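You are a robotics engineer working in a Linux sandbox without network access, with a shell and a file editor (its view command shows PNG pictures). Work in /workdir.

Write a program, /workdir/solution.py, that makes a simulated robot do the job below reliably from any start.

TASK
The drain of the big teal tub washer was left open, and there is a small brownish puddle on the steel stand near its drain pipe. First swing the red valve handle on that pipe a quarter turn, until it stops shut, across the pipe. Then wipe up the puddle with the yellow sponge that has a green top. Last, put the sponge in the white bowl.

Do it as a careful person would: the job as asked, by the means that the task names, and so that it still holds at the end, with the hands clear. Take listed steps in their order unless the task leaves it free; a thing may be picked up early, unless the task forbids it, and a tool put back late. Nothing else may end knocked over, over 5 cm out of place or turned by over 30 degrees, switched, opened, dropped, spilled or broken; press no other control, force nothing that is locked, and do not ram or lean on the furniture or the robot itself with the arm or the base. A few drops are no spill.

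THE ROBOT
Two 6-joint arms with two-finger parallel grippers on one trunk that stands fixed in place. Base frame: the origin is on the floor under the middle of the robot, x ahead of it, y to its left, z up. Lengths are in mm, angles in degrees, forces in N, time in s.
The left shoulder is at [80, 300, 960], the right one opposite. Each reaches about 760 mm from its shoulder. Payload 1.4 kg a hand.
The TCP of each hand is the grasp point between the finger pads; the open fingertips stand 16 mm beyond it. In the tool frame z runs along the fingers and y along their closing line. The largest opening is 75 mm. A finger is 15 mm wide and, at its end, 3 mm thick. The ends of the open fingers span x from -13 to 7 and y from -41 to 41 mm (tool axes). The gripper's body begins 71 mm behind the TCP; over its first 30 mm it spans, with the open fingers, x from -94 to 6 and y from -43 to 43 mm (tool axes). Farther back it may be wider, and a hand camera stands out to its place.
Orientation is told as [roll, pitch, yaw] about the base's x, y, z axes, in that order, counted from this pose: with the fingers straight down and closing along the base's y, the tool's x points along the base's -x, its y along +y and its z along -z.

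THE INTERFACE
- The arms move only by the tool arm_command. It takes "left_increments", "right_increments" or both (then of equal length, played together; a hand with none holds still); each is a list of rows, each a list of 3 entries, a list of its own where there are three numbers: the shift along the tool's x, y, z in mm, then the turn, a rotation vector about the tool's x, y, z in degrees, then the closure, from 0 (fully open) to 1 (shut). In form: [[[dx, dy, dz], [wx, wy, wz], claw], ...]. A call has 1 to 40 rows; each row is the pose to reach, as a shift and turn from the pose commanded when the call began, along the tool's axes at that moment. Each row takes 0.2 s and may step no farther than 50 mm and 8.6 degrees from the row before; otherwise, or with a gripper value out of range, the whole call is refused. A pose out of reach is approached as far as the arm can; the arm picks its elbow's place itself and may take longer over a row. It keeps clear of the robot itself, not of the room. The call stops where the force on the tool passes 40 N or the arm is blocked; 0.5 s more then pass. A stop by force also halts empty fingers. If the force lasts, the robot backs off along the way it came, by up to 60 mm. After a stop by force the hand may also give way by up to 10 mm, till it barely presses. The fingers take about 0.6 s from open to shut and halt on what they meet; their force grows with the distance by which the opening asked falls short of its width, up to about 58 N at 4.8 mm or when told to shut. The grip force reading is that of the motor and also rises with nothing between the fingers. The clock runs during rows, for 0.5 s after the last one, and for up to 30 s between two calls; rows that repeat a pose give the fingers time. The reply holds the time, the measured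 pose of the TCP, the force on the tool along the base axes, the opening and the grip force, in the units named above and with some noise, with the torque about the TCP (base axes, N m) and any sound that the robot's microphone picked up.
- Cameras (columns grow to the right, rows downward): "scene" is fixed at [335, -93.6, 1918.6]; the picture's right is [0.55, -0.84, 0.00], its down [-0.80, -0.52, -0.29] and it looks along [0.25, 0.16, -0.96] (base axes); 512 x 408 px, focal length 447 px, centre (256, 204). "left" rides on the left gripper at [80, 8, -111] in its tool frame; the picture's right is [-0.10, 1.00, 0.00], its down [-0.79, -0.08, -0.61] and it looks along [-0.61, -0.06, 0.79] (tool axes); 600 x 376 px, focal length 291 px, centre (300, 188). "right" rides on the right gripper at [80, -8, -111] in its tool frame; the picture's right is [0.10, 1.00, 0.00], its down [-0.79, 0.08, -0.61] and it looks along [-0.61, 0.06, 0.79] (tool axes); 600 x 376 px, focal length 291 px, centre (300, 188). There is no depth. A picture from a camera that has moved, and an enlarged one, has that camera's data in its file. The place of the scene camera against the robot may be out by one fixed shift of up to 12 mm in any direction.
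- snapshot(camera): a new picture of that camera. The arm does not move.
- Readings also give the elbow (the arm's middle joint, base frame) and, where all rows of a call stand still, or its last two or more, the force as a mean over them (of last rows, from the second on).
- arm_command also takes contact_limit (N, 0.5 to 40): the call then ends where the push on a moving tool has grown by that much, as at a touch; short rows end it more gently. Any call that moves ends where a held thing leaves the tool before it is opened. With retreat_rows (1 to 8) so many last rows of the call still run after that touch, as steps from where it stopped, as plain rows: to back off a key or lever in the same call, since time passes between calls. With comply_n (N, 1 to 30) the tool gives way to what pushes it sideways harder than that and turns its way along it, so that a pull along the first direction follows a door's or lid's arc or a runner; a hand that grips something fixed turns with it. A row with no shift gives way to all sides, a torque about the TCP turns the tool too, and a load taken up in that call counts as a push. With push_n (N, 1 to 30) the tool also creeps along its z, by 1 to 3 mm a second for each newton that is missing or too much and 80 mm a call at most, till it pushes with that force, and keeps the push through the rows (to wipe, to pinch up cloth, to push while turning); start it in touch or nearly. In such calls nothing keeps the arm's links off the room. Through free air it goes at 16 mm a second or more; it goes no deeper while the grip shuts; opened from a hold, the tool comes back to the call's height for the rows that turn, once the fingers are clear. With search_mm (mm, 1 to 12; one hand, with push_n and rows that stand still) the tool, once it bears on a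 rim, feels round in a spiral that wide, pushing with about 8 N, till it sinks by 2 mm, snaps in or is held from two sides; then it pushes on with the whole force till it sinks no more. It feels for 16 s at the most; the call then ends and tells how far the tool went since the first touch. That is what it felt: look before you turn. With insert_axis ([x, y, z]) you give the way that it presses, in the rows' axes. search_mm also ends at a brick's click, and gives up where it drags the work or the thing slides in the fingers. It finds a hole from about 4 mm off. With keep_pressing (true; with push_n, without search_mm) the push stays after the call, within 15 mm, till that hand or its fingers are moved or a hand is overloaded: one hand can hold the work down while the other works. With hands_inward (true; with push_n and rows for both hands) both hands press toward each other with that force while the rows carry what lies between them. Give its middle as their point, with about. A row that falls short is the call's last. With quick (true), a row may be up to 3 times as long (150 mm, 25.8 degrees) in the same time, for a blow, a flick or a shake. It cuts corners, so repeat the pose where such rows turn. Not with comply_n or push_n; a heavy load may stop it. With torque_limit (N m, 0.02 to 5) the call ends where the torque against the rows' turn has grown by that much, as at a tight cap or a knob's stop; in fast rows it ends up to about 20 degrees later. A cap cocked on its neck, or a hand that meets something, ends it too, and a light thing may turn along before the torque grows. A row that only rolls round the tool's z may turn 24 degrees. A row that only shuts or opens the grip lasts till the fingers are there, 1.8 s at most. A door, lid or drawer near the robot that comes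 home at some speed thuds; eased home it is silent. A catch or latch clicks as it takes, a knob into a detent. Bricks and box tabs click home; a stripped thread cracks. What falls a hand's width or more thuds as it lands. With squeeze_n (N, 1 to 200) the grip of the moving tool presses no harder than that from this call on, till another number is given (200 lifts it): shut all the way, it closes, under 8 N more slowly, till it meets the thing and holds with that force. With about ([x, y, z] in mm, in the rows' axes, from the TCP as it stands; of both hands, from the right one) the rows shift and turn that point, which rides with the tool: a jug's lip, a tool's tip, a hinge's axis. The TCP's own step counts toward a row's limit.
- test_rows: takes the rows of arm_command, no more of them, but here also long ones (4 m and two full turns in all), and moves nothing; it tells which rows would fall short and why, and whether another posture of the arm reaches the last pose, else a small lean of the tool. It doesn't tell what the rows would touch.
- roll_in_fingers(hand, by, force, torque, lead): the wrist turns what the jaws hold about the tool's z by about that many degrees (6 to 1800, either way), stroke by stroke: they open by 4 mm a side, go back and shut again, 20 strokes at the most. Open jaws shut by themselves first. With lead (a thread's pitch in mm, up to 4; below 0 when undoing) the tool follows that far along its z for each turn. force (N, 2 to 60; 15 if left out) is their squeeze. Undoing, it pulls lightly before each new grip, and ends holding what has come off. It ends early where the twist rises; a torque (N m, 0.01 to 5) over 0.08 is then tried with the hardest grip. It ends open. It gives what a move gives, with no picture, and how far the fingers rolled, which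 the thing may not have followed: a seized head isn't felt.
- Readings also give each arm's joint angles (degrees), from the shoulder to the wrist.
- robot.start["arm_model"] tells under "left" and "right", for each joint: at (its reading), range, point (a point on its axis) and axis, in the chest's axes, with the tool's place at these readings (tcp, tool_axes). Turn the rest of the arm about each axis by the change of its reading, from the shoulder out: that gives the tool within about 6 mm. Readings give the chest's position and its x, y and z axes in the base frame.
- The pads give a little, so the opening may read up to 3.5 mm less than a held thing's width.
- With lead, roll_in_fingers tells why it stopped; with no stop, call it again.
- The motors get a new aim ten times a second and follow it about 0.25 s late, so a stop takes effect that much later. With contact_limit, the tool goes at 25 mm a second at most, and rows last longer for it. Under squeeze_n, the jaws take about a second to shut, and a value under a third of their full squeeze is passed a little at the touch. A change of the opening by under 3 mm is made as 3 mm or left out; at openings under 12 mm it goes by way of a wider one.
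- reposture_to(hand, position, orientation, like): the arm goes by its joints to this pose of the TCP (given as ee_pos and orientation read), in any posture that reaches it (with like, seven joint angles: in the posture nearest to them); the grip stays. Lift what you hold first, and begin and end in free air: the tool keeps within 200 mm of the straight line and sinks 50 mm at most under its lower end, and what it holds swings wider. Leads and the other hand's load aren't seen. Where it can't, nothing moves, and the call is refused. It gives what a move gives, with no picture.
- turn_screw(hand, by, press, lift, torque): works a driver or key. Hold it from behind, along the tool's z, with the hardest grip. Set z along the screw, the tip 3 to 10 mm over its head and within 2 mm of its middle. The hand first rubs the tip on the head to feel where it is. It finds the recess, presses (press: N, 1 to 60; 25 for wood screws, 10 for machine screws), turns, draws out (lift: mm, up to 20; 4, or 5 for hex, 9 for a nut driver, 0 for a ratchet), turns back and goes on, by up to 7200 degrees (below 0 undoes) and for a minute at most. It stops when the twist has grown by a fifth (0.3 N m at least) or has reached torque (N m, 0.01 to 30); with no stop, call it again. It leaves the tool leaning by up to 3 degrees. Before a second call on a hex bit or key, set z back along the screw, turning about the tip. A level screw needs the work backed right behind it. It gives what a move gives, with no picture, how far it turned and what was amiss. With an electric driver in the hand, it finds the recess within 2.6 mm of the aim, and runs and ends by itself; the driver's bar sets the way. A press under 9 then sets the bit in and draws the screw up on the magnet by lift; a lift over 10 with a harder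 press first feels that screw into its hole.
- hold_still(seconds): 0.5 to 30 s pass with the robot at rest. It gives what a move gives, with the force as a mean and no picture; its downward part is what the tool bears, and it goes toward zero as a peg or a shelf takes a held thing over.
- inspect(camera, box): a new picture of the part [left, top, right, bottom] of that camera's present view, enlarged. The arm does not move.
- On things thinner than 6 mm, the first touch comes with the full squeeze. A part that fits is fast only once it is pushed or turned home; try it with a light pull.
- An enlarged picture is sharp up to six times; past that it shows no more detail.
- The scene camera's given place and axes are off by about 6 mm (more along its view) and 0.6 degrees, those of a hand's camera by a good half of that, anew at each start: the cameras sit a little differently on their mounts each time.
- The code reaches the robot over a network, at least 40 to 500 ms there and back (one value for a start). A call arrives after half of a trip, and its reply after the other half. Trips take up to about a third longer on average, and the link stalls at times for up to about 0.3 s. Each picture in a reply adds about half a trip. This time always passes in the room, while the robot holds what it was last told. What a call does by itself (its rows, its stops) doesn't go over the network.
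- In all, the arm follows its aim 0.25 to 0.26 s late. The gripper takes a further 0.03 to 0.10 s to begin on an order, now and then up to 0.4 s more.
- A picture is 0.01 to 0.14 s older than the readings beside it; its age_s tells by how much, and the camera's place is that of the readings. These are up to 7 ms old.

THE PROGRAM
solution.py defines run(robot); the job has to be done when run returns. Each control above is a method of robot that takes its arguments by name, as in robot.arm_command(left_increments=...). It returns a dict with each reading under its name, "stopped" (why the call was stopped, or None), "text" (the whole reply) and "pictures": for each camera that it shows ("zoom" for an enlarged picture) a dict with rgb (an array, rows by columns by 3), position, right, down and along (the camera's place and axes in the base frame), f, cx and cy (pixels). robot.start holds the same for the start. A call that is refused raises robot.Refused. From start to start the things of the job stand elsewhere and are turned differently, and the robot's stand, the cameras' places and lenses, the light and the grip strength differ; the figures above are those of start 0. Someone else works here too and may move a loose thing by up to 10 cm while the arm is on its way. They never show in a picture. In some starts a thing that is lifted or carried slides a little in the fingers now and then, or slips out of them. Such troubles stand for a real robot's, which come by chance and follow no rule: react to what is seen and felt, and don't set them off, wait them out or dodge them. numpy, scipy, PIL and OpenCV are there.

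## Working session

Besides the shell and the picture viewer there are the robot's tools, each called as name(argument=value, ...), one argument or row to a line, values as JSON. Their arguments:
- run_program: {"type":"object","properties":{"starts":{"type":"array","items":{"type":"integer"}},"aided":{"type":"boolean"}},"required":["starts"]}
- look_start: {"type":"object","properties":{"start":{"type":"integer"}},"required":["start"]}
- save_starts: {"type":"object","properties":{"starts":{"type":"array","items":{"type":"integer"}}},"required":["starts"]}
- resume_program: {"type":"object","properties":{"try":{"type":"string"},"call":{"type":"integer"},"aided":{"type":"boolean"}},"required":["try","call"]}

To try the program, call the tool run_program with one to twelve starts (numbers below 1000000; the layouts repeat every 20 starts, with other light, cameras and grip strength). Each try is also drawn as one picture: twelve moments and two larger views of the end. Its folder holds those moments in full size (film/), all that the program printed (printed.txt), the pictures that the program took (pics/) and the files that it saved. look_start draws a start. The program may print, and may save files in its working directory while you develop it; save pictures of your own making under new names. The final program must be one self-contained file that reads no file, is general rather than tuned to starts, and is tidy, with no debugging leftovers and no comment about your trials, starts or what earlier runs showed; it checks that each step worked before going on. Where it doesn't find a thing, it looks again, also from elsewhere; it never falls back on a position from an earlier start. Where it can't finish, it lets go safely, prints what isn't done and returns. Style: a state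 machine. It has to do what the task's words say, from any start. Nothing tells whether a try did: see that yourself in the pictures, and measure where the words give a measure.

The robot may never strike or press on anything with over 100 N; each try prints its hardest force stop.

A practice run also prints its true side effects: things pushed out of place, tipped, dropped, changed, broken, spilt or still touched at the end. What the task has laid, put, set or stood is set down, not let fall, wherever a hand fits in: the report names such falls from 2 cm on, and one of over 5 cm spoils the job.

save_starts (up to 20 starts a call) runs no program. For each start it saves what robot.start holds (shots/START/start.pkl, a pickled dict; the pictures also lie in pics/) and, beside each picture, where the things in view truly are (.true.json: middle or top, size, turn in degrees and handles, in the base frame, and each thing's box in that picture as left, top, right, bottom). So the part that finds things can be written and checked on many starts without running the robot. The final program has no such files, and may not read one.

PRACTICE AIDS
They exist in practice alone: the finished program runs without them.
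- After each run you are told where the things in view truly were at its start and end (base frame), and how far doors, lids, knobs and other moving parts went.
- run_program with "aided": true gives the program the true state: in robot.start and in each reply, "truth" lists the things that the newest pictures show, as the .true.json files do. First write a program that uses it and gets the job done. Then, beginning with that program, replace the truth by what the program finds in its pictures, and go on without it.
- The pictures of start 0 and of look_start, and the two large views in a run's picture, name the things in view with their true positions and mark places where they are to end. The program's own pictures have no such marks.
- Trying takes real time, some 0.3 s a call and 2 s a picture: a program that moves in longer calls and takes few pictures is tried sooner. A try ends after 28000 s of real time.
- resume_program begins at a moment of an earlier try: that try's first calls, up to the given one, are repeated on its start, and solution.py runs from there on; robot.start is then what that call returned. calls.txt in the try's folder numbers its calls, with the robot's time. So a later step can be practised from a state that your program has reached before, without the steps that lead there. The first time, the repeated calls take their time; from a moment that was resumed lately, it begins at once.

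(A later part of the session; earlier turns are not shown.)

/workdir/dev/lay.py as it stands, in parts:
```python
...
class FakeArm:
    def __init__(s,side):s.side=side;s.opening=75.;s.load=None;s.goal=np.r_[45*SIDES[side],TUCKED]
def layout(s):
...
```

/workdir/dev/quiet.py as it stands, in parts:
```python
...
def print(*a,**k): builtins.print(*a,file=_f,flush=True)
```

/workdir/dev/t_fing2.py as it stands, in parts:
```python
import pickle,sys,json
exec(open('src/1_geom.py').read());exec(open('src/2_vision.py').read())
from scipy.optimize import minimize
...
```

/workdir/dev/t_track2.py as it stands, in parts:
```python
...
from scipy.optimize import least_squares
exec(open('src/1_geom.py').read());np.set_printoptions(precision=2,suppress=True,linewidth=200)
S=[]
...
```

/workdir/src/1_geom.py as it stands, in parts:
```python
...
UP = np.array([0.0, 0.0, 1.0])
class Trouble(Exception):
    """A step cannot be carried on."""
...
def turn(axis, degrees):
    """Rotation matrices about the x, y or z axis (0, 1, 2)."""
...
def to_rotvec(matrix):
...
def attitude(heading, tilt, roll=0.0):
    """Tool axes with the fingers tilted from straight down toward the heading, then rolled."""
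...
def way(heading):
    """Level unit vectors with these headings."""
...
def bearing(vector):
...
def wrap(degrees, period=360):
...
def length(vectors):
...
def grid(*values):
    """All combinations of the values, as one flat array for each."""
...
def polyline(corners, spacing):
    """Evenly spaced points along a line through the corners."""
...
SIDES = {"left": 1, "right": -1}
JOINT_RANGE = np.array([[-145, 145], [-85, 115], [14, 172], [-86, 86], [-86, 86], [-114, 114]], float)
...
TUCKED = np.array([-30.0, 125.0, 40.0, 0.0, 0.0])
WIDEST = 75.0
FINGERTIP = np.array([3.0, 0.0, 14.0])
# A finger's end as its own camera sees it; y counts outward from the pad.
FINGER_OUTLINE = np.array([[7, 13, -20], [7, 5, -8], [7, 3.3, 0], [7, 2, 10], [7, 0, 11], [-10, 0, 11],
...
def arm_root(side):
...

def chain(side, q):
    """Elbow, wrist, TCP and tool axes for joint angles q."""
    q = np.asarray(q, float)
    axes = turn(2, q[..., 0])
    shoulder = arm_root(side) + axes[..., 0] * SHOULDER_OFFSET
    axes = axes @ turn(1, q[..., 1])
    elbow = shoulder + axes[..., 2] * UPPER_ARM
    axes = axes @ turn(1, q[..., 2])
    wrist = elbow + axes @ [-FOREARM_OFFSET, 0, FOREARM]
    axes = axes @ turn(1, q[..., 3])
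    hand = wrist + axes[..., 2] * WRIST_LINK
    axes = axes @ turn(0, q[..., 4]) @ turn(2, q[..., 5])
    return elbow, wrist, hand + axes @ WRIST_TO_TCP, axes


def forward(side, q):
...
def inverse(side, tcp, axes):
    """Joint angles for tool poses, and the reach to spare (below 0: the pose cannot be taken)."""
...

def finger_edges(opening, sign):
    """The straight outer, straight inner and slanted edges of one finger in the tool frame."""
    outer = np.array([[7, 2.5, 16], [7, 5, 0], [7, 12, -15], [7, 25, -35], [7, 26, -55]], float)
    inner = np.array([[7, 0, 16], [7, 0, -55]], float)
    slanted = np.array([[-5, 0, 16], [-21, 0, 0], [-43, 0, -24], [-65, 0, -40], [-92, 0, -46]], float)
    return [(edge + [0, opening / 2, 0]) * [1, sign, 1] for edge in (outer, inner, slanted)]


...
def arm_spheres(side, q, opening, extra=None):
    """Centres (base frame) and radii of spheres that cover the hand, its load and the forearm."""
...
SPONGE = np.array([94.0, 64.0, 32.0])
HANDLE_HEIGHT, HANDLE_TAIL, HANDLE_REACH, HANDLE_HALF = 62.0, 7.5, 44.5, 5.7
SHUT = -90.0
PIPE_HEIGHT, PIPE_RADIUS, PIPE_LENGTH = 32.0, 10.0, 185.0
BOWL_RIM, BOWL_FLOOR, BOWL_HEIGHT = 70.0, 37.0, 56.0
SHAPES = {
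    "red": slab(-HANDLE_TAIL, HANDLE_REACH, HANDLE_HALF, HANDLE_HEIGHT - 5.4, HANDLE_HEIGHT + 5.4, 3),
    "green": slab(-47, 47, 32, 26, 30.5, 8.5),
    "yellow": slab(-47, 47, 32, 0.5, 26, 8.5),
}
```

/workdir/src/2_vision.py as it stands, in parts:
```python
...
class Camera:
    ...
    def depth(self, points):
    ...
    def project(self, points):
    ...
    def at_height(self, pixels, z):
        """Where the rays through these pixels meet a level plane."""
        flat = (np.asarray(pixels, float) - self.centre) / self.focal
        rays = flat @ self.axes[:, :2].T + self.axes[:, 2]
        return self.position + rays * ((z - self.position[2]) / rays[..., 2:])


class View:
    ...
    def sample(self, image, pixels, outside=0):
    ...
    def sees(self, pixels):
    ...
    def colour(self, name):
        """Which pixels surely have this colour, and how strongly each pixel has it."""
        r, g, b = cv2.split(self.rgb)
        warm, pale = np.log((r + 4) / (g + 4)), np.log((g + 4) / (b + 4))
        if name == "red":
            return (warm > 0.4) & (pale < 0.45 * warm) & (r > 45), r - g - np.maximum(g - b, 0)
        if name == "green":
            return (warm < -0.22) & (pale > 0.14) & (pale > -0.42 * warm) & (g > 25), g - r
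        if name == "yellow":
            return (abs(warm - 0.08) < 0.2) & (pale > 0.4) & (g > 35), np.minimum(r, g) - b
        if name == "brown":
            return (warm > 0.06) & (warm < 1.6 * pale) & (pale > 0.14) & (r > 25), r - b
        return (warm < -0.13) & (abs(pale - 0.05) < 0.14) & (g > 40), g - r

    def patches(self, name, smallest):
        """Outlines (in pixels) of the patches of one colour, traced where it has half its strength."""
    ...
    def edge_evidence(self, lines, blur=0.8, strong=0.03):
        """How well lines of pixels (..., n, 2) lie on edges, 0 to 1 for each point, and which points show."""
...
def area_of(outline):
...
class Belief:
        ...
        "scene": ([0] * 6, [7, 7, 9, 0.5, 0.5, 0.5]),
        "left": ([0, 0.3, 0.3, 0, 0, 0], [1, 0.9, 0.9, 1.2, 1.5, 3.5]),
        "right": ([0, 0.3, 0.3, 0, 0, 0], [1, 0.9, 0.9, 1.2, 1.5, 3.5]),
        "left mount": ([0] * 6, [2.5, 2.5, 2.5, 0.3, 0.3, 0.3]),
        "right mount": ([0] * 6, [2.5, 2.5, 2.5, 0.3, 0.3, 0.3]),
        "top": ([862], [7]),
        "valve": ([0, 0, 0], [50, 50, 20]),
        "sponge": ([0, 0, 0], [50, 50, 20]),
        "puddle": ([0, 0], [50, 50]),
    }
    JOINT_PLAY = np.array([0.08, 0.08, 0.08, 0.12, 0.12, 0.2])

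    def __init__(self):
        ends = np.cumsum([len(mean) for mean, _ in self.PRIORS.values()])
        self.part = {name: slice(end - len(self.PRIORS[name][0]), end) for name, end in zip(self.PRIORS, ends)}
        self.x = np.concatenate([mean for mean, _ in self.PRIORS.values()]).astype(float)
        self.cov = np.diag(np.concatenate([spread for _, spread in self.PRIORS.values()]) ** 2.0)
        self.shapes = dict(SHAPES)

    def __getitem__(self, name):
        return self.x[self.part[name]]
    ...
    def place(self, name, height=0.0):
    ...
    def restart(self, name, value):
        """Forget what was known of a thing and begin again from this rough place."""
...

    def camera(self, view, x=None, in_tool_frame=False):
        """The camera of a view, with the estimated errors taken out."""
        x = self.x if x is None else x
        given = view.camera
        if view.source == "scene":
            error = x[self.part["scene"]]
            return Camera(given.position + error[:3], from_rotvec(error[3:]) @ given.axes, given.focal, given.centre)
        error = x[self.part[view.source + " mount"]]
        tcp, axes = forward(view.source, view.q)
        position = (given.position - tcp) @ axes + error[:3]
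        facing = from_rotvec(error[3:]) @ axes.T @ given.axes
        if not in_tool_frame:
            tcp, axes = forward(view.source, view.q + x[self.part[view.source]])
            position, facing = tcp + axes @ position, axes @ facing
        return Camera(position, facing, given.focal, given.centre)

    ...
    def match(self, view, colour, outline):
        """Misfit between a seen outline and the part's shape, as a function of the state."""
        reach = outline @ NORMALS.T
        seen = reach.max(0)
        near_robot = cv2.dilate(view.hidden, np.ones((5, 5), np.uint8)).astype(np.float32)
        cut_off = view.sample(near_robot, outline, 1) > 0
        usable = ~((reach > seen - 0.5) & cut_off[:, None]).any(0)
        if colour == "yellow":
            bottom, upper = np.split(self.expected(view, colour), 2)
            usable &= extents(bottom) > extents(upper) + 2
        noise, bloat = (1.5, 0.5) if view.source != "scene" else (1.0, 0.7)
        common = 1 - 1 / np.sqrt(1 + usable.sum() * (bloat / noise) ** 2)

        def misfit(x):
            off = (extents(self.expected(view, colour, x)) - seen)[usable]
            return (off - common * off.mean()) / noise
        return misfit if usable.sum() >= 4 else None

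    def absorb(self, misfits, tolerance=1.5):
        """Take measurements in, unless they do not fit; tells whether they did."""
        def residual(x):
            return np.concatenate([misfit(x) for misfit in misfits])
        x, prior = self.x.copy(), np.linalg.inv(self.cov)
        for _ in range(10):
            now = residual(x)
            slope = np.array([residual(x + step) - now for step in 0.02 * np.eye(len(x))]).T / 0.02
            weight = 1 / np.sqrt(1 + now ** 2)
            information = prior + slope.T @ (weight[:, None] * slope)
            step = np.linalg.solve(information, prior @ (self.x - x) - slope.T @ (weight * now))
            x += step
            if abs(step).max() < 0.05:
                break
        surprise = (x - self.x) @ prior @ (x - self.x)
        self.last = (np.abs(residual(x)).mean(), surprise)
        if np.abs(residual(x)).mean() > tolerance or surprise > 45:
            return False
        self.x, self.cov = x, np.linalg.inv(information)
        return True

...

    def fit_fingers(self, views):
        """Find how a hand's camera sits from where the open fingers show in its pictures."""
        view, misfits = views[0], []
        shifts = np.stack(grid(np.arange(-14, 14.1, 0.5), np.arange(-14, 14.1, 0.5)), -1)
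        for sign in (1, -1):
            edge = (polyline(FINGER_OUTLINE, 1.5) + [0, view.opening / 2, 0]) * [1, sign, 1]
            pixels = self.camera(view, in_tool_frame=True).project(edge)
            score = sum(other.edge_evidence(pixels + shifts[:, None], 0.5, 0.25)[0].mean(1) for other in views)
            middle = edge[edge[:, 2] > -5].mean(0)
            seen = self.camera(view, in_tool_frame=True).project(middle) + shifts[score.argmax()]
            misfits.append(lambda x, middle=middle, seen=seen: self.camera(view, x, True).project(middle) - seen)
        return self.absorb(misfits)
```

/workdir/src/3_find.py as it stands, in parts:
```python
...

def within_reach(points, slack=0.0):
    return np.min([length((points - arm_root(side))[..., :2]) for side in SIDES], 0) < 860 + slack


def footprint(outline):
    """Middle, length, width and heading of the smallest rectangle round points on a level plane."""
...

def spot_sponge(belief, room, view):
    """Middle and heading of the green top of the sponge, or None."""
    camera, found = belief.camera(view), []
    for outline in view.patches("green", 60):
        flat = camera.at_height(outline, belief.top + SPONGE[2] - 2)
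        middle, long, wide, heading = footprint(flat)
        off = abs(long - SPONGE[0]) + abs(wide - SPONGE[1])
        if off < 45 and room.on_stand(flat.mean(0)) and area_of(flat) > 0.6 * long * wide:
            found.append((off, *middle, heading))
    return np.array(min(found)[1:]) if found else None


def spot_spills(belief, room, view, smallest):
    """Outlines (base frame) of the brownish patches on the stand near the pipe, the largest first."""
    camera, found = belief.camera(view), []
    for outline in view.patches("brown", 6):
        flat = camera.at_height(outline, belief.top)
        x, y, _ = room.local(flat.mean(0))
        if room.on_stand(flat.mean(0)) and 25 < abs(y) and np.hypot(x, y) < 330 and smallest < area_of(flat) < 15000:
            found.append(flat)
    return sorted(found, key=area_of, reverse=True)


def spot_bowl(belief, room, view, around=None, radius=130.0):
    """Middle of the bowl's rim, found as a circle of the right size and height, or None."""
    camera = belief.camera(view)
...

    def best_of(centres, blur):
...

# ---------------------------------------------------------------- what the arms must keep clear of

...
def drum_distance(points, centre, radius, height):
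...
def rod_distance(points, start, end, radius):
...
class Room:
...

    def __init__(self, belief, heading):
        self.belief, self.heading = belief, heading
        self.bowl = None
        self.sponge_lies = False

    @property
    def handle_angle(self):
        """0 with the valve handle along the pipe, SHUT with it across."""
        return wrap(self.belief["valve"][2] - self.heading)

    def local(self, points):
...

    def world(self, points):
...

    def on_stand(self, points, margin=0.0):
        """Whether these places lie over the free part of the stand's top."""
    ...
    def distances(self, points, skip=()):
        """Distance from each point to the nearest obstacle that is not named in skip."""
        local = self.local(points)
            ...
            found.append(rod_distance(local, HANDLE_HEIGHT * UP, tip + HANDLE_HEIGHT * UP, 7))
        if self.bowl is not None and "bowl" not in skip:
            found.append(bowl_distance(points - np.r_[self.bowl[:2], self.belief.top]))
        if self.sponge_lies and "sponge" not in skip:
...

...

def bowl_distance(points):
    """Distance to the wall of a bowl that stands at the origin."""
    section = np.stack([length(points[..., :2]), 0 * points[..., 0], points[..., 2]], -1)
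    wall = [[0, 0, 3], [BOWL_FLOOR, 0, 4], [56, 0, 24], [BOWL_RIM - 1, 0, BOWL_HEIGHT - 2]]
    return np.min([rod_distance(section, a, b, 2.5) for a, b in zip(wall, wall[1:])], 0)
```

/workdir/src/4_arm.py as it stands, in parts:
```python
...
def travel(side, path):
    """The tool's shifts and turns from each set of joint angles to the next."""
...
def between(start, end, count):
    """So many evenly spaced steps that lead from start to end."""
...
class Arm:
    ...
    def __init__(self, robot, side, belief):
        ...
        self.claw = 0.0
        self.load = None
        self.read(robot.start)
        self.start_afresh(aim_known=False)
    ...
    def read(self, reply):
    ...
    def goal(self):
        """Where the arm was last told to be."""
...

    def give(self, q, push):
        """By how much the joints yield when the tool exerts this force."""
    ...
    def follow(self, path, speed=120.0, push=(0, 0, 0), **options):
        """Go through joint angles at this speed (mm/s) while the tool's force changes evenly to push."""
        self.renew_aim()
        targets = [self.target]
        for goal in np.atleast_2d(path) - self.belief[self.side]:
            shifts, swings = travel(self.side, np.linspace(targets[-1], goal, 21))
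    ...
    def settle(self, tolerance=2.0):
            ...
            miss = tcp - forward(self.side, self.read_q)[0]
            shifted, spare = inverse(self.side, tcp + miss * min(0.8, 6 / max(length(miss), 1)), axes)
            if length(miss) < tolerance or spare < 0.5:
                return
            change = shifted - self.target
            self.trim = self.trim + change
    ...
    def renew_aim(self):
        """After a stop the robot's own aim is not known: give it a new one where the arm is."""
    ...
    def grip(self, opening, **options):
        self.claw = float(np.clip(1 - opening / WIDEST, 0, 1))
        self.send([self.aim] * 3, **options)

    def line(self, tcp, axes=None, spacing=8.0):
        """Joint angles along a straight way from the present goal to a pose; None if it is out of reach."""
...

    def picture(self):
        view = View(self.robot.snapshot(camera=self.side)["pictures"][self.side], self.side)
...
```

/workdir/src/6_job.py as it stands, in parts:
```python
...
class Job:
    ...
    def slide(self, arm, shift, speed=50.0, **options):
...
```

View /tmp/m.jpg

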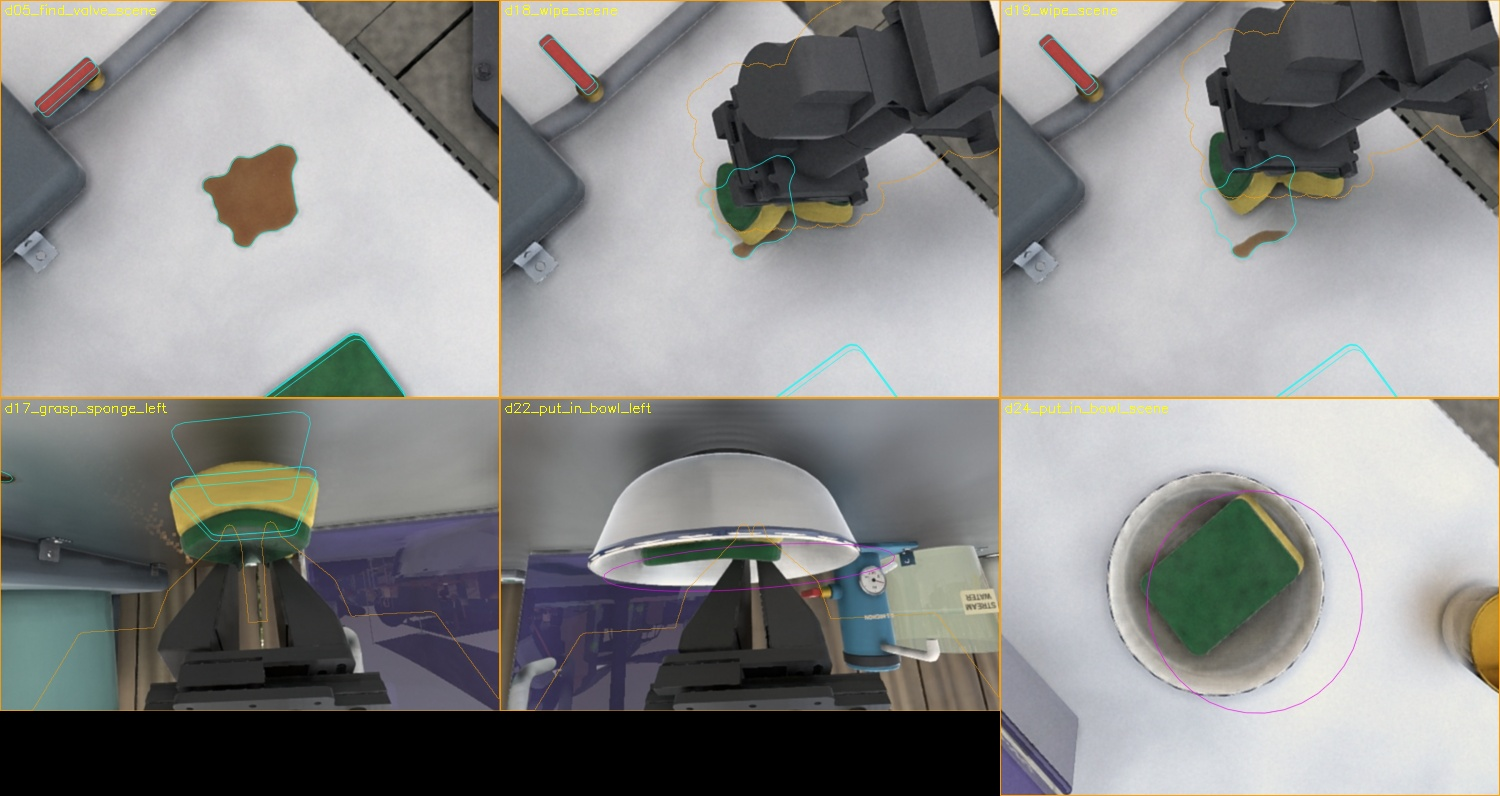

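```bash
cd /workdir && python - <<'EOF'
import re
def sub(f,a,b,n=1):
    s=open(f).read();assert s.count(a)>=1,(f,a);open(f,'w').write(s.replace(a,b,n))
# ---- geometry
sub('src/1_geom.py','FINGERTIP = np.array([3.0, 0.0, 14.0])\n','')
sub('src/1_geom.py','''def finger_edges(opening, sign):''','''def shifted(side, q, shift):
    """Joint angles that hold the tool so much to one side or, at the limit of reach, just that much higher."""
    tcp, axes = forward(side, q)
    moved, spare = inverse(side, tcp + shift, axes)
    return moved if spare > 4 else q - SHOULDER * np.degrees(shift[2] / length((tcp - arm_root(side))[:2]))


def finger_edges(opening, sign):''')
sub('src/1_geom.py','WIDEST = 75.0\n','SWIVEL, SHOULDER = np.eye(6)[:2]\nWIDEST = 75.0\n')
sub('src/1_geom.py','''BOWL_RIM, BOWL_FLOOR, BOWL_HEIGHT = 70.0, 37.0, 56.0
''','''BOWL_RIM, BOWL_FLOOR, BOWL_HEIGHT = 70.0, 37.0, 56.0
RIM = BOWL_RIM * way(np.arange(0, 360, 5.0))
''')
# ---- vision
f='src/2_vision.py'
sub(f,'''        """Where the rays through these pixels meet a level plane."""''','''        """Where the rays through these pixels meet a level plane; far away if they do not."""''')
sub(f,'/ rays[..., 2:])','/ np.minimum(rays[..., 2:], -1e-3))')
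sub(f,'''        if name == "brown":
            return (warm > 0.06) & (warm < 1.6 * pale) & (pale > 0.14) & (r > 25), r - b
        return (warm < -0.13) & (abs(pale - 0.05) < 0.14) & (g > 40), g - r
''','''        return (warm > 0.45 * pale) & (warm < 1.7 * pale) & (pale > 0.11) & (r > 25), r - b
''')
sub(f,'''        "puddle": ([0, 0], [50, 50]),
''','''        "puddle": ([0, 0], [50, 50]),
        "bowl": ([0, 0], [50, 50]),
''')
sub(f,'''        self.shapes = dict(SHAPES)
''','''        self.shapes = dict(SHAPES)
        self.sponge_colours = ["green", "yellow"]
''')
sub(f,'''    def camera(self, view, x=None, in_tool_frame=False):''','''    def restart_sponge(self, value, face):
        """Begin again with the sponge, which lies with the face of this colour up."""
        self.restart("sponge", value)
        self.sponge_colours = ["green", "yellow"] if face == "green" else ["yellow"]
        self.shapes["yellow"] = SHAPES["yellow"] + (0 if face == "green" else 5 * UP)

    def camera(self, view, x=None, in_tool_frame=False):''')
sub(f,'''        if colour == "yellow":
            bottom''','''        if colour in self.sponge_colours[1:]:
            bottom''')
sub(f,'''        self.last = (np.abs(residual(x)).mean(), surprise)
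''','''        self.last = (np.abs(residual(x)).mean(), surprise)  # DEV
''')
sub(f,'''    def fit_fingers(self, views):''','''    def observe_bowl(self, view, centre):
        """Take in the middle of the bowl's rim as it was found in a view."""
        pixel = self.camera(view).project(centre)
        noise = 1.5 * view.camera.focal / view.camera.depth(centre)

        def misfit(x):
            middle = np.r_[x[self.part["bowl"]], x[self.part["top"]] + BOWL_HEIGHT]
            return (self.camera(view, x).project(middle) - pixel) / noise
        self.restart("bowl", centre[:2])
        return self.absorb([misfit])

    def fit_fingers(self, views):''')
# ---- finding
f='src/3_find.py';s=open(f).read()
a=s.index('def spot_sponge');b=s.index('def spot_spills')
s=s[:a]+'''def spot_sponge(belief, room, view, face, height=SPONGE[2] - 2):
    """Middle and heading of the sponge's upper face, which has this colour, or None."""
    camera, found = belief.camera(view), []
    for outline in view.patches(face, 60):
        flat = camera.at_height(outline, belief.top + height)
        middle, long, wide, heading = footprint(flat)
        off = abs(long - SPONGE[0]) + abs(wide - SPONGE[1])
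        if off < 45 and room.on_stand(flat.mean(0)) and area_of(flat) > 0.6 * long * wide:
            found.append((off, *middle, heading))
    return np.array(min(found)[1:]) if found else None


'''+s[b:]
a=s.index('def spot_bowl');b=s.index('# ---------------------------------------------------------------- what the arms')
s=s[:a]+'''def rim_scores(belief, view, middle, half, step):
    """Places on a square grid, and how well a circle like the bowl's rim shows round each."""
    camera = belief.camera(view)
    x, y = grid(*[np.arange(-half, half + 0.1, step)] * 2)
    centres = np.c_[middle[0] + x, middle[1] + y, 0 * x + belief.top + BOWL_HEIGHT]
    blur = max(0.8, 0.45 * max(step, 3) * camera.focal / length(centres.mean(0) - camera.position))
    scores = []
    for part in np.array_split(centres, 1 + len(centres) // 8000):
        evidence, shown = view.edge_evidence(camera.project(part[:, None] + RIM), blur)
        scores.append((evidence * shown).sum(1) / np.maximum(shown.sum(1), 0.5 * len(RIM)))
    return centres, np.concatenate(scores)


def bowl_candidates(belief, room, view, count=3):
    """The places on the stand that look most like the bowl."""
    centres, scores = rim_scores(belief, view, room.world([100, 250, 0]), 520, 4.0)
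    scores *= room.on_stand(centres, 25) & within_reach(centres)
    for _ in range(count):
        best = centres[scores.argmax()]
        yield best
        scores *= length(centres - best) > 60


def spot_bowl(belief, view, around):
    """Middle of the rim of a white bowl close to a place, or None."""
    for half, step in ((30, 3.0), (4, 0.5)):
        centres, scores = rim_scores(belief, view, around, half, step)
        around = centres[scores.argmax()]
    pixels = belief.camera(view).project(around + 0.85 * RIM - 8 * UP)
    shown = view.sees(pixels)
    if shown.mean() < 0.3:
        return None
    wall = np.percentile(view.sample(view.rgb, pixels)[shown], 75, axis=0)
    is_white = np.ptp(wall) < 0.25 * wall.max() and wall.mean() > 0.6 * np.median(view.rgb[view.hidden == 0])
    spot_bowl.last = (round(float(scores.max()), 2), wall, np.median(view.rgb[view.hidden == 0]), round(shown.mean(), 2))  # DEV
    return around if scores.max() > 0.36 and is_white else None


'''+s[b:]
open(f,'w').write(s)
sub(f,'''def within_reach(points, slack=0.0):
    return np.min([length((points - arm_root(side))[..., :2]) for side in SIDES], 0) < 860 + slack''','''def within_reach(points):
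    return np.min([radius_of(points, side) for side in SIDES], 0) < 860''')
sub(f,'''        self.bowl = None
        self.sponge_lies = False''','''        self.bowl_stands = self.sponge_lies = False''')
sub(f,'''        """Distance from each point to the nearest obstacle that is not named in skip."""''','''        """Distance from each point to the nearest obstacle; skip may name stand, handle, sponge and the bowl's inside."""''')
sub(f,'''        if self.bowl is not None and "bowl" not in skip:
            found.append(bowl_distance(points - np.r_[self.bowl[:2], self.belief.top]))''','''        if self.bowl_stands:
            found.append(bowl_distance(points - self.belief.place("bowl"), hollow="inside" in skip))''')
sub(f,'''def bowl_distance(points):
    """Distance to the wall of a bowl that stands at the origin."""
    section = np.stack([length(points[..., :2]), 0 * points[..., 0], points[..., 2]], -1)
''','''def bowl_distance(points, hollow):
    """Distance to a bowl that stands at the origin."""
    if not hollow:
        return drum_distance(points, np.zeros(2), np.interp(points[..., 2], [0, BOWL_HEIGHT], [50, BOWL_RIM + 1]), BOWL_HEIGHT)
    section = np.stack([length(points[..., :2]), 0 * points[..., 0], points[..., 2]], -1)
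''')
sub('src/1_geom.py','''def chain(side, q):''','''def radius_of(points, side):
    """Level distance from an arm's root."""
    return length((points - arm_root(side))[..., :2])


def chain(side, q):''')
sub('src/1_geom.py','length((tcp - arm_root(side))[:2]))','radius_of(tcp, side))')
# ---- arm
f='src/4_arm.py';s=open(f).read()
a=s.index('    def line(');b=s.index('    def picture(')
s=s[:a]+'''    def slide(self, shift, speed=50.0):
        self.renew_aim()
        return self.follow(shifted(self.side, self.goal, shift), speed)

'''+s[b:]
s=s.replace('''            shifted, spare = inverse''','''            trimmed, spare = inverse''').replace('change = shifted - self.target','change = trimmed - self.target')
s=s.replace('''        self.load = None
''','''        self.grasp = None
''').replace('''    def give(self''','''    @property
    def load(self):
        return None if self.grasp is None else self.grasp.spheres

    def give(self''')
s=s.replace('''        self.claw = float(np.clip(1 - opening / WIDEST, 0, 1))
''','''        self.renew_aim()
        self.claw = float(np.clip(1 - opening / WIDEST, 0, 1))
''')
open(f,'w').write(s)
EOF
cat > src/5_plan.py <<'EOF'
# ---------------------------------------------------------------- planning

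FORK, FORK_RADIUS, FORK_OPENING = np.array([-1.0, 0.0, 1.0]), 29.0, 36.0
SPONGE_EDGE = polyline(SHAPES["yellow"][np.r_[:16, 0]] * [1, 1, 0], 14)


class Grasp:
    """How the sponge sits in a hand that took it by its long sides, so far behind its middle."""

    def __init__(self, tilt, behind, height):
        self.lying = attitude(0, tilt).T
        self.foot = self.lying @ [behind, 0, -height]
        points = np.vstack([SPONGE_EDGE, SPONGE_EDGE + SPONGE[2] * UP]) @ self.lying.T + self.foot
        self.spheres = np.c_[points, np.zeros(len(points))]
        self.width = None

    def carry(self, side, places, heading, pitch=0.0):
        """Joint angles, and reach to spare, that bring the middle of the sponge's foot to these places."""
        axes = turn(2, heading) @ turn(1, pitch) @ self.lying.T
        return inverse(side, places - axes @ self.foot, axes)


def cheapest(costs, extra_cost, count=150):
    """Index of the best candidate, once a costly extra term is added for the cheapest few; or None."""
    best, lowest = None, np.inf
    for i in np.argsort(costs)[:count]:
        if costs[i] >= lowest:
            break
        total = costs[i] + extra_cost(i)
        if total < lowest:
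            best, lowest = i, total
    return best


def shortfall(value, wanted, least):
    """A cost that grows as a value falls below what is wanted, and is infinite below the least."""
    return np.where(value < least, np.inf, np.maximum(wanted - value, 0))


def plan_route(room, arm, goal):
    """Waypoints from the arm's present goal to a new one, lifted as far as is needed to keep clear."""
    start = arm.goal
    lifts = [(start - first * SHOULDER, goal - second * SHOULDER)
             for first, second in sorted(zip(*grid(*[[0, 2, 4, 8, 14, 22, 32]] * 2)), key=sum)]
    routes = [[up, down, goal] for up, down in lifts]
    routes += [[up, np.r_[start[0], TUCKED], np.r_[goal[0], TUCKED], down, goal] for up, down in lifts]
    for route in routes:
        path = np.vstack([start] + [between(a, b, abs(b - a).max()) for a, b in zip([start] + route, route)])
        gaps = room.gaps(arm.side, path, arm.opening, arm.load).min(1)
        run = np.r_[0, np.cumsum(travel(arm.side, path)[0])]
        needed = np.minimum(gaps[0] + 0.1 * run, gaps[-1] + 0.1 * (run[-1] - run)).clip(None, 22) - 2
        if (gaps >= needed).all() and (path[:, 1] > JOINT_RANGE[1, 0]).all():
            return route
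    raise Trouble("there is no clear way for the arm")


def plan_look(room, arm, point, distance, swing, roll):
    """Joint angles that point the fingers at a place from this far, as steeply as they can; or None."""
    off, tilt, back = grid(np.arange(-40, 41, 10), np.arange(15, 66, 5), distance * np.array([1, 1.3, 1.7]))
    axes = attitude(bearing(point - arm_root(arm.side)) + swing + off, tilt, roll)
    q, spare = inverse(arm.side, point - back[:, None] * axes[..., 2], axes)
    costs = tilt + 0.5 * abs(off) + 30 * back / distance + shortfall(spare, 20, 8)
    best = cheapest(costs, lambda i: shortfall(room.gaps(arm.side, q[i], WIDEST).min(), 35, 18), 250)
    return None if best is None else q[best]


def plan_aside(room, arm, poses, camera, spots):
    """Of these joint angles the nearest that hide the fewest of some spots from a camera."""
    centres, radii = arm_spheres(arm.side, poses, arm.opening, arm.load)
    hidden = sum((rod_distance(centres, spot, camera.position, 25) < radii).any(-1) for spot in spots)
    costs = 30 * hidden + abs(poses - arm.goal).sum(1)
    best = cheapest(costs, lambda i: 2 * shortfall(room.gaps(arm.side, poses[i], arm.opening, arm.load).min(), 22, 10))
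    if best is None:
        raise Trouble("the arm has no room to step aside")
    return poses[best]


def plan_swing(room, arm):
    """Joint angles that fork the valve handle and carry it round, and the handle's angle at each.

    The fingers cannot stand upright this far out, so the hand both turns and rolls to keep the
    pads along the handle.
    """
    first, share = room.handle_angle, np.linspace(0, 1, 19)
    angles = first + share * (SHUT - 10 - first)
    start, end, tilt, rise, ahead = [values[:, None] for values in grid(
        np.arange(-40, 31, 10), np.arange(-70, 11, 10), np.arange(32, 77, 4), [-12, -6, 0], [0, 12, 22])]
    headings, tilts = start + share * (end - start), tilt + share * rise
    across = np.radians(headings - (first - ahead + share * (SHUT - 8 - first + ahead)))
    rolls = np.degrees(np.arctan2(np.sin(across), np.cos(across) * np.cos(np.radians(tilts))))
    axes = attitude(room.heading + headings, tilts, rolls)
    q, spare = inverse(arm.side, room.world(FORK_RADIUS * way(angles) + HANDLE_HEIGHT * UP) - axes @ FORK, axes)
    costs = tilts.mean(1) + 0.2 * abs(rolls).mean(1) + 0.3 * ahead[:, 0] + 0.1 * abs(rolls[:, 0])

    def crowding(i):
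        entering = room.gaps(arm.side, q[i, 0], FORK_OPENING, skip=["handle"]).min()
        return 3 * shortfall(min(entering, room.gaps(arm.side, q[i], 18, skip=["handle"]).min()), 7, 0)
    best = cheapest(costs + shortfall(spare.min(1), 14, 6), crowding, 300)
    if best is None:
        raise Trouble("the valve handle cannot be reached")
    return q[best], angles


def grasp_options(room, side, reach):
    """Tilt, distance behind the middle, height and cost of the ways to hold the sponge.

    The cheap ones can bring the sponge's middle as far from the arm's root as reach.
    """
    tilt, behind, height = grid(np.arange(24, 57, 2), np.arange(0, 29, 4), [21, 24])
    farthest = arm_root(side) * [1, 1, 0] + np.c_[reach - behind, 0 * tilt, room.belief.top + height]
    spare = inverse(side, farthest, attitude(0, tilt))[1]
    return tilt, behind, height, 0.5 * abs(tilt - 42) + 0.5 * behind + (height - 21) + 1.5 * np.maximum(12 - spare, 0)


def plan_grasp(room, arm, reach, lenient):
    """Joint angles for taking the sponge where it lies, and the grasp; None if there is no good one."""
    options = grasp_options(room, arm.side, reach)
    flip, skew, index = grid([0, 180], [-5, 0, 5], range(len(options[0])))
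    tilt, behind, height, costs = [values[index.astype(int)] for values in options]
    headings = room.belief["sponge"][2] + flip
    q, spare = inverse(arm.side, room.belief.place("sponge") + height[:, None] * UP - behind[:, None] * way(headings),
                       attitude(headings + skew, tilt))
    costs = np.where(lenient or costs < costs.min() + 20, costs + abs(skew) + shortfall(spare, 14, 5), np.inf)

    def crowding(i):
        beside = room.gaps(arm.side, q[i], WIDEST, skip=["sponge", "stand"]).min()
        above = room.gaps(arm.side, q[i], WIDEST, skip=["sponge"]).min()
        return shortfall(beside, 12, 3 if lenient else 6) + shortfall(above, 5, 2.5)
    best = cheapest(costs, crowding, 600)
    return None if best is None else (q[best], Grasp(tilt[best], behind[best], height[best]))


def shift_goals(room, arm, reach):
    """Shifts and twists that would leave the sponge well placed for a grasp, and their costs."""
    middle, heading = room.belief.place("sponge"), room.belief["sponge"][2]
    x, y, twist = grid(np.arange(-140, 141, 20), np.arange(-140, 141, 20), np.arange(-60, 61, 15))
    shift = np.c_[x, y, 0 * x]
    headings = bearing(middle + shift - arm_root(arm.side))
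    headings += wrap(heading + twist - headings, 180)
    tilt, behind, height, costs = grasp_options(room, arm.side, reach)
    usual = np.where(tilt <= 52, costs, np.inf).argmin()
    q, spare = inverse(arm.side, middle + shift + height[usual] * UP - behind[usual] * way(headings),
                       attitude(headings, tilt[usual]))
    costs = 0.3 * length(shift) + 0.25 * abs(twist) + 1.5 * np.maximum(28 - spare, 0)
    for i in np.flatnonzero(costs < costs.min() + 70):
        share = np.linspace(0, 1, 5)
        edges = (middle + share[:, None] * shift[i])[:, None] + SPONGE_EDGE @ turn(2, -heading - share * twist[i])
        passing = room.distances(edges + SPONGE[2] * UP, ["stand", "sponge"]).min(1)
        beside = room.gaps(arm.side, q[i], WIDEST, skip=["sponge", "stand"]).min()
        if passing.min() > min(10, passing[0] - 1) and room.on_stand(middle + shift[i], 45):
            yield costs[i] + 1.5 * max(22 - beside, 0), shift[i], twist[i]


def plan_shift(room, arm, reach):
    """Joint angles, and the opening, for pressing on the sponge's top and dragging it to a better place.

    Two fingertips side by side can also twist it. Far out, the hand lies on its side and only the
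    lower fingertip presses.
    """
    middle, heading = room.belief.place("sponge", SPONGE[2]), room.belief["sponge"][2]
    out, share = bearing(middle - arm_root(arm.side)), np.linspace(0, 1, 6)
    swing, tilt, roll, back = [values[:, None] for values in grid(
        np.arange(-50, 51, 10), np.arange(36, 81, 4), [-90, 0, 90], [0, 14])]
    opening = np.where(roll == 0, 48.0, WIDEST)
    tip = np.stack([np.where(roll == 0, 7, 1), -np.sign(roll) * (WIDEST / 2 + 2), 16 + 0 * roll], -1)
    offset = -back * way(out + wrap(heading - out, 180))
    goals, best, lowest = sorted(shift_goals(room, arm, reach), key=lambda goal: goal[0]), None, np.inf
    for goal_cost, shift, twist in goals[:120]:
        if goal_cost >= lowest:
            break
        axes = attitude(out + swing + share * twist, tilt, roll)
        spots = middle + share[:, None] * shift + np.einsum("sij,nj->nsi", turn(2, share * twist), offset)
        q, spare = inverse(arm.side, spots - (axes @ tip[..., None])[..., 0], axes)
        costs = (0.3 * abs(tilt - 48) + 0.4 * back + np.where(roll == 0, 0, np.inf if twist else 15))[:, 0]
        costs += shortfall(spare.min(1), 12, 6)

        def crowding(i):
            return 1.5 * shortfall(room.gaps(arm.side, q[i], opening[i, 0], skip=["sponge"]).min(), 16, 7)
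        i = cheapest(costs, crowding, 40)
        if i is not None and goal_cost + costs[i] + crowding(i) < lowest:
            best, lowest = (q[i], opening[i, 0]), goal_cost + costs[i] + crowding(i)
    return best


def plan_wipe(room, arm, spill):
    """Joint angles for rubbing the sponge to and fro, lane by lane, over the points of a spill."""
    out = bearing(spill.mean(0) - arm_root(arm.side))
    flat = spill @ turn(2, out)
    middle, (long, wide, _) = (flat.min(0) + flat.max(0)) / 2, np.ptp(flat, axis=0)
    half, side = max(25, long / 2 - 8), max(6, wide / 2 - 8)
    lanes = np.linspace(-side, side, int(np.ceil(2 * side / 26)) + 1)
    along, across = np.array([(x, y) for y in lanes for x in (-half, half)] + [(-half, side)]).T
    swing, short = [values[:, None] for values in grid(np.arange(-40, 41, 10), np.arange(0, half + 50, 4))]
    along = along - short * np.where(along > 0, 1, 0.5)
    corners = middle + np.stack([along, across + 0 * along, 0 * along], -1)
    corners = np.concatenate([np.linspace(corners[:, :-1], corners[:, 1:], 4, False, axis=2).reshape(len(swing), -1, 3),
                              corners[:, -1:]], 1)
    q, spare = arm.grasp.carry(arm.side, corners @ turn(2, -out), out + swing)
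    costs = (0.3 * abs(swing) + short)[:, 0] + shortfall(spare.min(1), 10, 5)

    def crowding(i):
        return 3 * shortfall(room.gaps(arm.side, q[i, ::2], arm.opening, arm.load, ["stand"]).min(), 15, 3)
    best = cheapest(costs, crowding)
    if best is None:
        raise Trouble("the puddle cannot be reached")
    return q[best]


def plan_rest(room, arm):
    """Joint angles that stand the sponge on a free place close by."""
    tcp, axes = forward(arm.side, arm.goal)
    x, y, swing = grid(np.arange(-200, 201, 20), np.arange(-200, 201, 20), [-20, 0, 20])
    below = tcp + axes @ arm.grasp.foot
    places = np.c_[below[0] + x, below[1] + y, 0 * x + room.belief.top]
    q, spare = arm.grasp.carry(arm.side, places, bearing(places - arm_root(arm.side)) + swing)
    costs = np.where(room.on_stand(places, 60), 0.2 * np.hypot(x, y) + 0.2 * abs(swing) + shortfall(spare, 30, 8), np.inf)
    best = cheapest(costs, lambda i: 2 * shortfall(room.gaps(arm.side, q[i], WIDEST, arm.load, ["stand"]).min(), 25, 8), 600)
    if best is None:
        raise Trouble("there is no free place for the sponge")
    return q[best]


def plan_release(room, arm):
    """Joint angles that hold the sponge as low as it can be over the middle of the bowl."""
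    floor = room.belief.place("bowl")
    out = bearing(floor - arm_root(arm.side))
    swing, pitch, short, height = grid(np.arange(-45, 46, 15), np.arange(-18, 19, 3), [0, 5, 10, 15], np.arange(14, 50, 3))
    places = floor - short[:, None] * way(out) + height[:, None] * UP
    places -= (turn(2, out + swing) @ turn(1, pitch) @ UP - UP) * SPONGE[2] / 2
    q, spare = arm.grasp.carry(arm.side, places, out + swing, pitch)
    costs = height + 0.7 * short + 0.2 * abs(pitch) + 0.05 * abs(swing) + shortfall(spare, 10, 5)

    def crowding(i):
        hand = min(room.gaps(arm.side, q[i], opening, skip=["inside"]).min() for opening in (arm.opening, WIDEST))
        load = room.gaps(arm.side, q[i], arm.opening, arm.load, ["inside"]).min()
        return 2 * shortfall(hand, 6, 1) + 2 * shortfall(load, 0, -3)
    best = cheapest(costs, crowding, 1500)
    if best is None:
        raise Trouble("the bowl cannot be reached")
    return q[best]

EOF
cat > dev/t_plan.py <<'EOF'
import sys
exec(open('dev/lay.py').read().split("if __name__")[0])
def desc(side,q):
    p,R=forward(side,q);return 'r%.0f z%.0f h%.0f t%.0f j6 %.0f'%(radius_of(p,side),p[2]-862,bearing(R[:,2]),np.degrees(np.arccos(-R[2,2])),q[5])
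for s in map(int,sys.argv[1:] or range(20)):
    B,room,arm,b=layout(s);side=arm.side;reach=max(radius_of(B.place('puddle'),side)+8,radius_of(B.place('bowl'),side)-30)
    out='%d'%s
    for k in range(3):
        t=time.time();g=plan_grasp(room,arm,reach,False)
        if g:break
        r=plan_shift(room,arm,reach)
        if r is None:out+=' NOSHIFT';g=plan_grasp(room,arm,reach,True);break
        q,op=r;p,R=forward(side,q[[0,-1]]);T=R[1]@R[0].T;tw=to_rotvec(T)[2];c=B.place('sponge',32);c2=p[1]+T@(c-p[0])
        out+=' | shift %s tw%.0f op%.0f (%s) gap%.0f %.1fs'%((c2-c)[:2],tw,op,desc(side,q[0]),room.gaps(side,q,op,skip=['sponge']).min(),time.time()-t);B['sponge'][:]=[*c2[:2],B['sponge'][2]+tw]
    if not g:print(out,'NO GRASP');continue
    q,arm.grasp=g;arm.load=arm.grasp.spheres;arm.opening=30;room.sponge_lies=False;f=arm.grasp.lying.T@arm.grasp.foot
    out+=' | grasp b%.0f %s'%(f[0],desc(side,q))
    try:
        w=plan_wipe(room,arm,B.place('puddle')+40*way(np.arange(0,360,20)));p,R=forward(side,w);fr=radius_of(p+R@arm.grasp.foot,side)-radius_of(B.place('puddle'),side)
        out+=' | wipe %.0f..%.0f gap%.0f'%(fr.min(),fr.max(),room.gaps(side,w,30,arm.load,['stand']).min())
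        t=time.time();q=plan_release(room,arm);p,R=forward(side,q);ft=p+R@arm.grasp.foot-B.place('bowl')
        out+=' | rel %s off%.0f foot%.0f gap%.0f %.1fs'%(desc(side,q),length(ft[:2]),ft[2],room.gaps(side,q,75,skip=['inside']).min(),time.time()-t)
    except Trouble as e:out+=' !! %s'%e
    print(out)
EOF
sed -i 's/s.load=None;/s.load=None;s.grasp=None;/' dev/lay.py; python dev/t_plan.py
```

```text
0 | grasp b-0 r494 z21 h-95 t52 j6 88 | wipe -41..12 gap45 | rel r627 z47 h1 t49 j6 0 off1 foot26 gap6 1.4s
1 | grasp b24 r520 z21 h73 t54 j6 -89 | wipe -32..33 gap18 | rel r714 z63 h3 t66 j6 -0 off3 foot47 gap7 1.4s
2 | grasp b-0 r560 z21 h-6 t42 j6 0 | wipe -40..17 gap45 | rel r629 z44 h13 t42 j6 -0 off0 foot23 gap6 0.6s
3 | grasp b28 r592 z24 h-75 t56 j6 52 | wipe -41..12 gap46 | rel r727 z62 h-7 t68 j6 0 off3 foot44 gap5 1.0s
4 | shift [20.  0.] tw30 op48 (r537 z48 h15 t48 j6 -26) gap32 1.6s | grasp b20 r552 z21 h-71 t54 j6 56 | wipe -32..33 gap27 | rel r712 z58 h5 t66 j6 0 off3 foot41 gap5 1.3s
5 | shift [-120.  -80.] tw0 op75 (r749 z74 h-15 t76 j6 89) gap13 1.7s | grasp b8 r661 z21 h-11 t56 j6 -10 | wipe -42..13 gap12 | rel r580 z43 h-11 t38 j6 0 off5 foot21 gap6 2.0s
6 | grasp b-0 r394 z21 h34 t42 j6 4 | wipe -32..33 gap29 | rel r444 z38 h76 t30 j6 0 off3 foot17 gap7 0.6s
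7 | shift [-20.   0.] tw60 op48 (r617 z48 h-41 t48 j6 16) gap32 0.8s | grasp b-0 r605 z21 h-47 t42 j6 22 | wipe -40..17 gap43 | rel r586 z38 h-2 t33 j6 -0 off3 foot17 gap5 0.6s
8 | grasp b-0 r562 z21 h-78 t48 j6 64 | wipe -38..20 gap43 | rel r589 z38 h9 t33 j6 0 off4 foot18 gap6 0.8s
9 | shift [-40.  -0.] tw60 op48 (r642 z48 h-37 t48 j6 16) gap32 0.6s | grasp b-0 r610 z21 h-36 t42 j6 15 | wipe -31..32 gap34 | rel r573 z38 h6 t30 j6 0 off3 foot17 gap7 0.5s
10 | grasp b-0 r603 z21 h-7 t42 j6 -5 | wipe -31..32 gap34 | rel r604 z44 h10 t42 j6 -0 off0 foot23 gap6 0.8s
11 | shift [-60.   0.] tw30 op48 (r667 z47 h-16 t52 j6 -0) gap32 0.6s | grasp b-0 r618 z21 h-40 t46 j6 19 | wipe -42..12 gap47 | rel r590 z38 h6 t34 j6 -0 off3 foot17 gap5 0.7s
12 | grasp b-0 r350 z21 h102 t42 j6 -70 | wipe -32..33 gap32 | rel r371 z38 h67 t30 j6 -0 off3 foot17 gap7 0.5s
13 | grasp b-0 r509 z21 h59 t52 j6 -90 | wipe -41..12 gap45 | rel r664 z50 h-3 t52 j6 0 off0 foot29 gap7 1.1s
14 | shift [-0.  0.] tw-30 op48 (r595 z48 h20 t48 j6 -36) gap32 1.0s | grasp b12 r593 z21 h30 t56 j6 -44 | wipe -42..13 gap45 | rel r591 z41 h-3 t38 j6 -0 off5 foot18 gap4 1.9s
15 | grasp b-0 r508 z21 h-63 t44 j6 56 | wipe -34..29 gap33 | rel r671 z50 h5 t53 j6 -0 off3 foot29 gap7 0.6s
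16 | grasp b-0 r470 z21 h-24 t42 j6 16 | wipe -31..32 gap34 | rel r595 z38 h9 t33 j6 -0 off3 foot17 gap5 0.8s
17 | grasp b28 r671 z24 h-4 t56 j6 -9 | wipe -41..12 gap46 | rel r541 z46 h-6 t38 j6 0 off5 foot15 gap2 1.9s
18 | grasp b-0 r642 z21 h-7 t46 j6 0 | wipe -31..32 gap34 | rel r459 z38 h4 t31 j6 0 off4 foot18 gap6 0.8s
19 | grasp b12 r560 z21 h31 t54 j6 -54 | wipe -40..17 gap42 | rel r631 z40 h-7 t42 j6 -0 off3 foot17 gap2 1.8s
```

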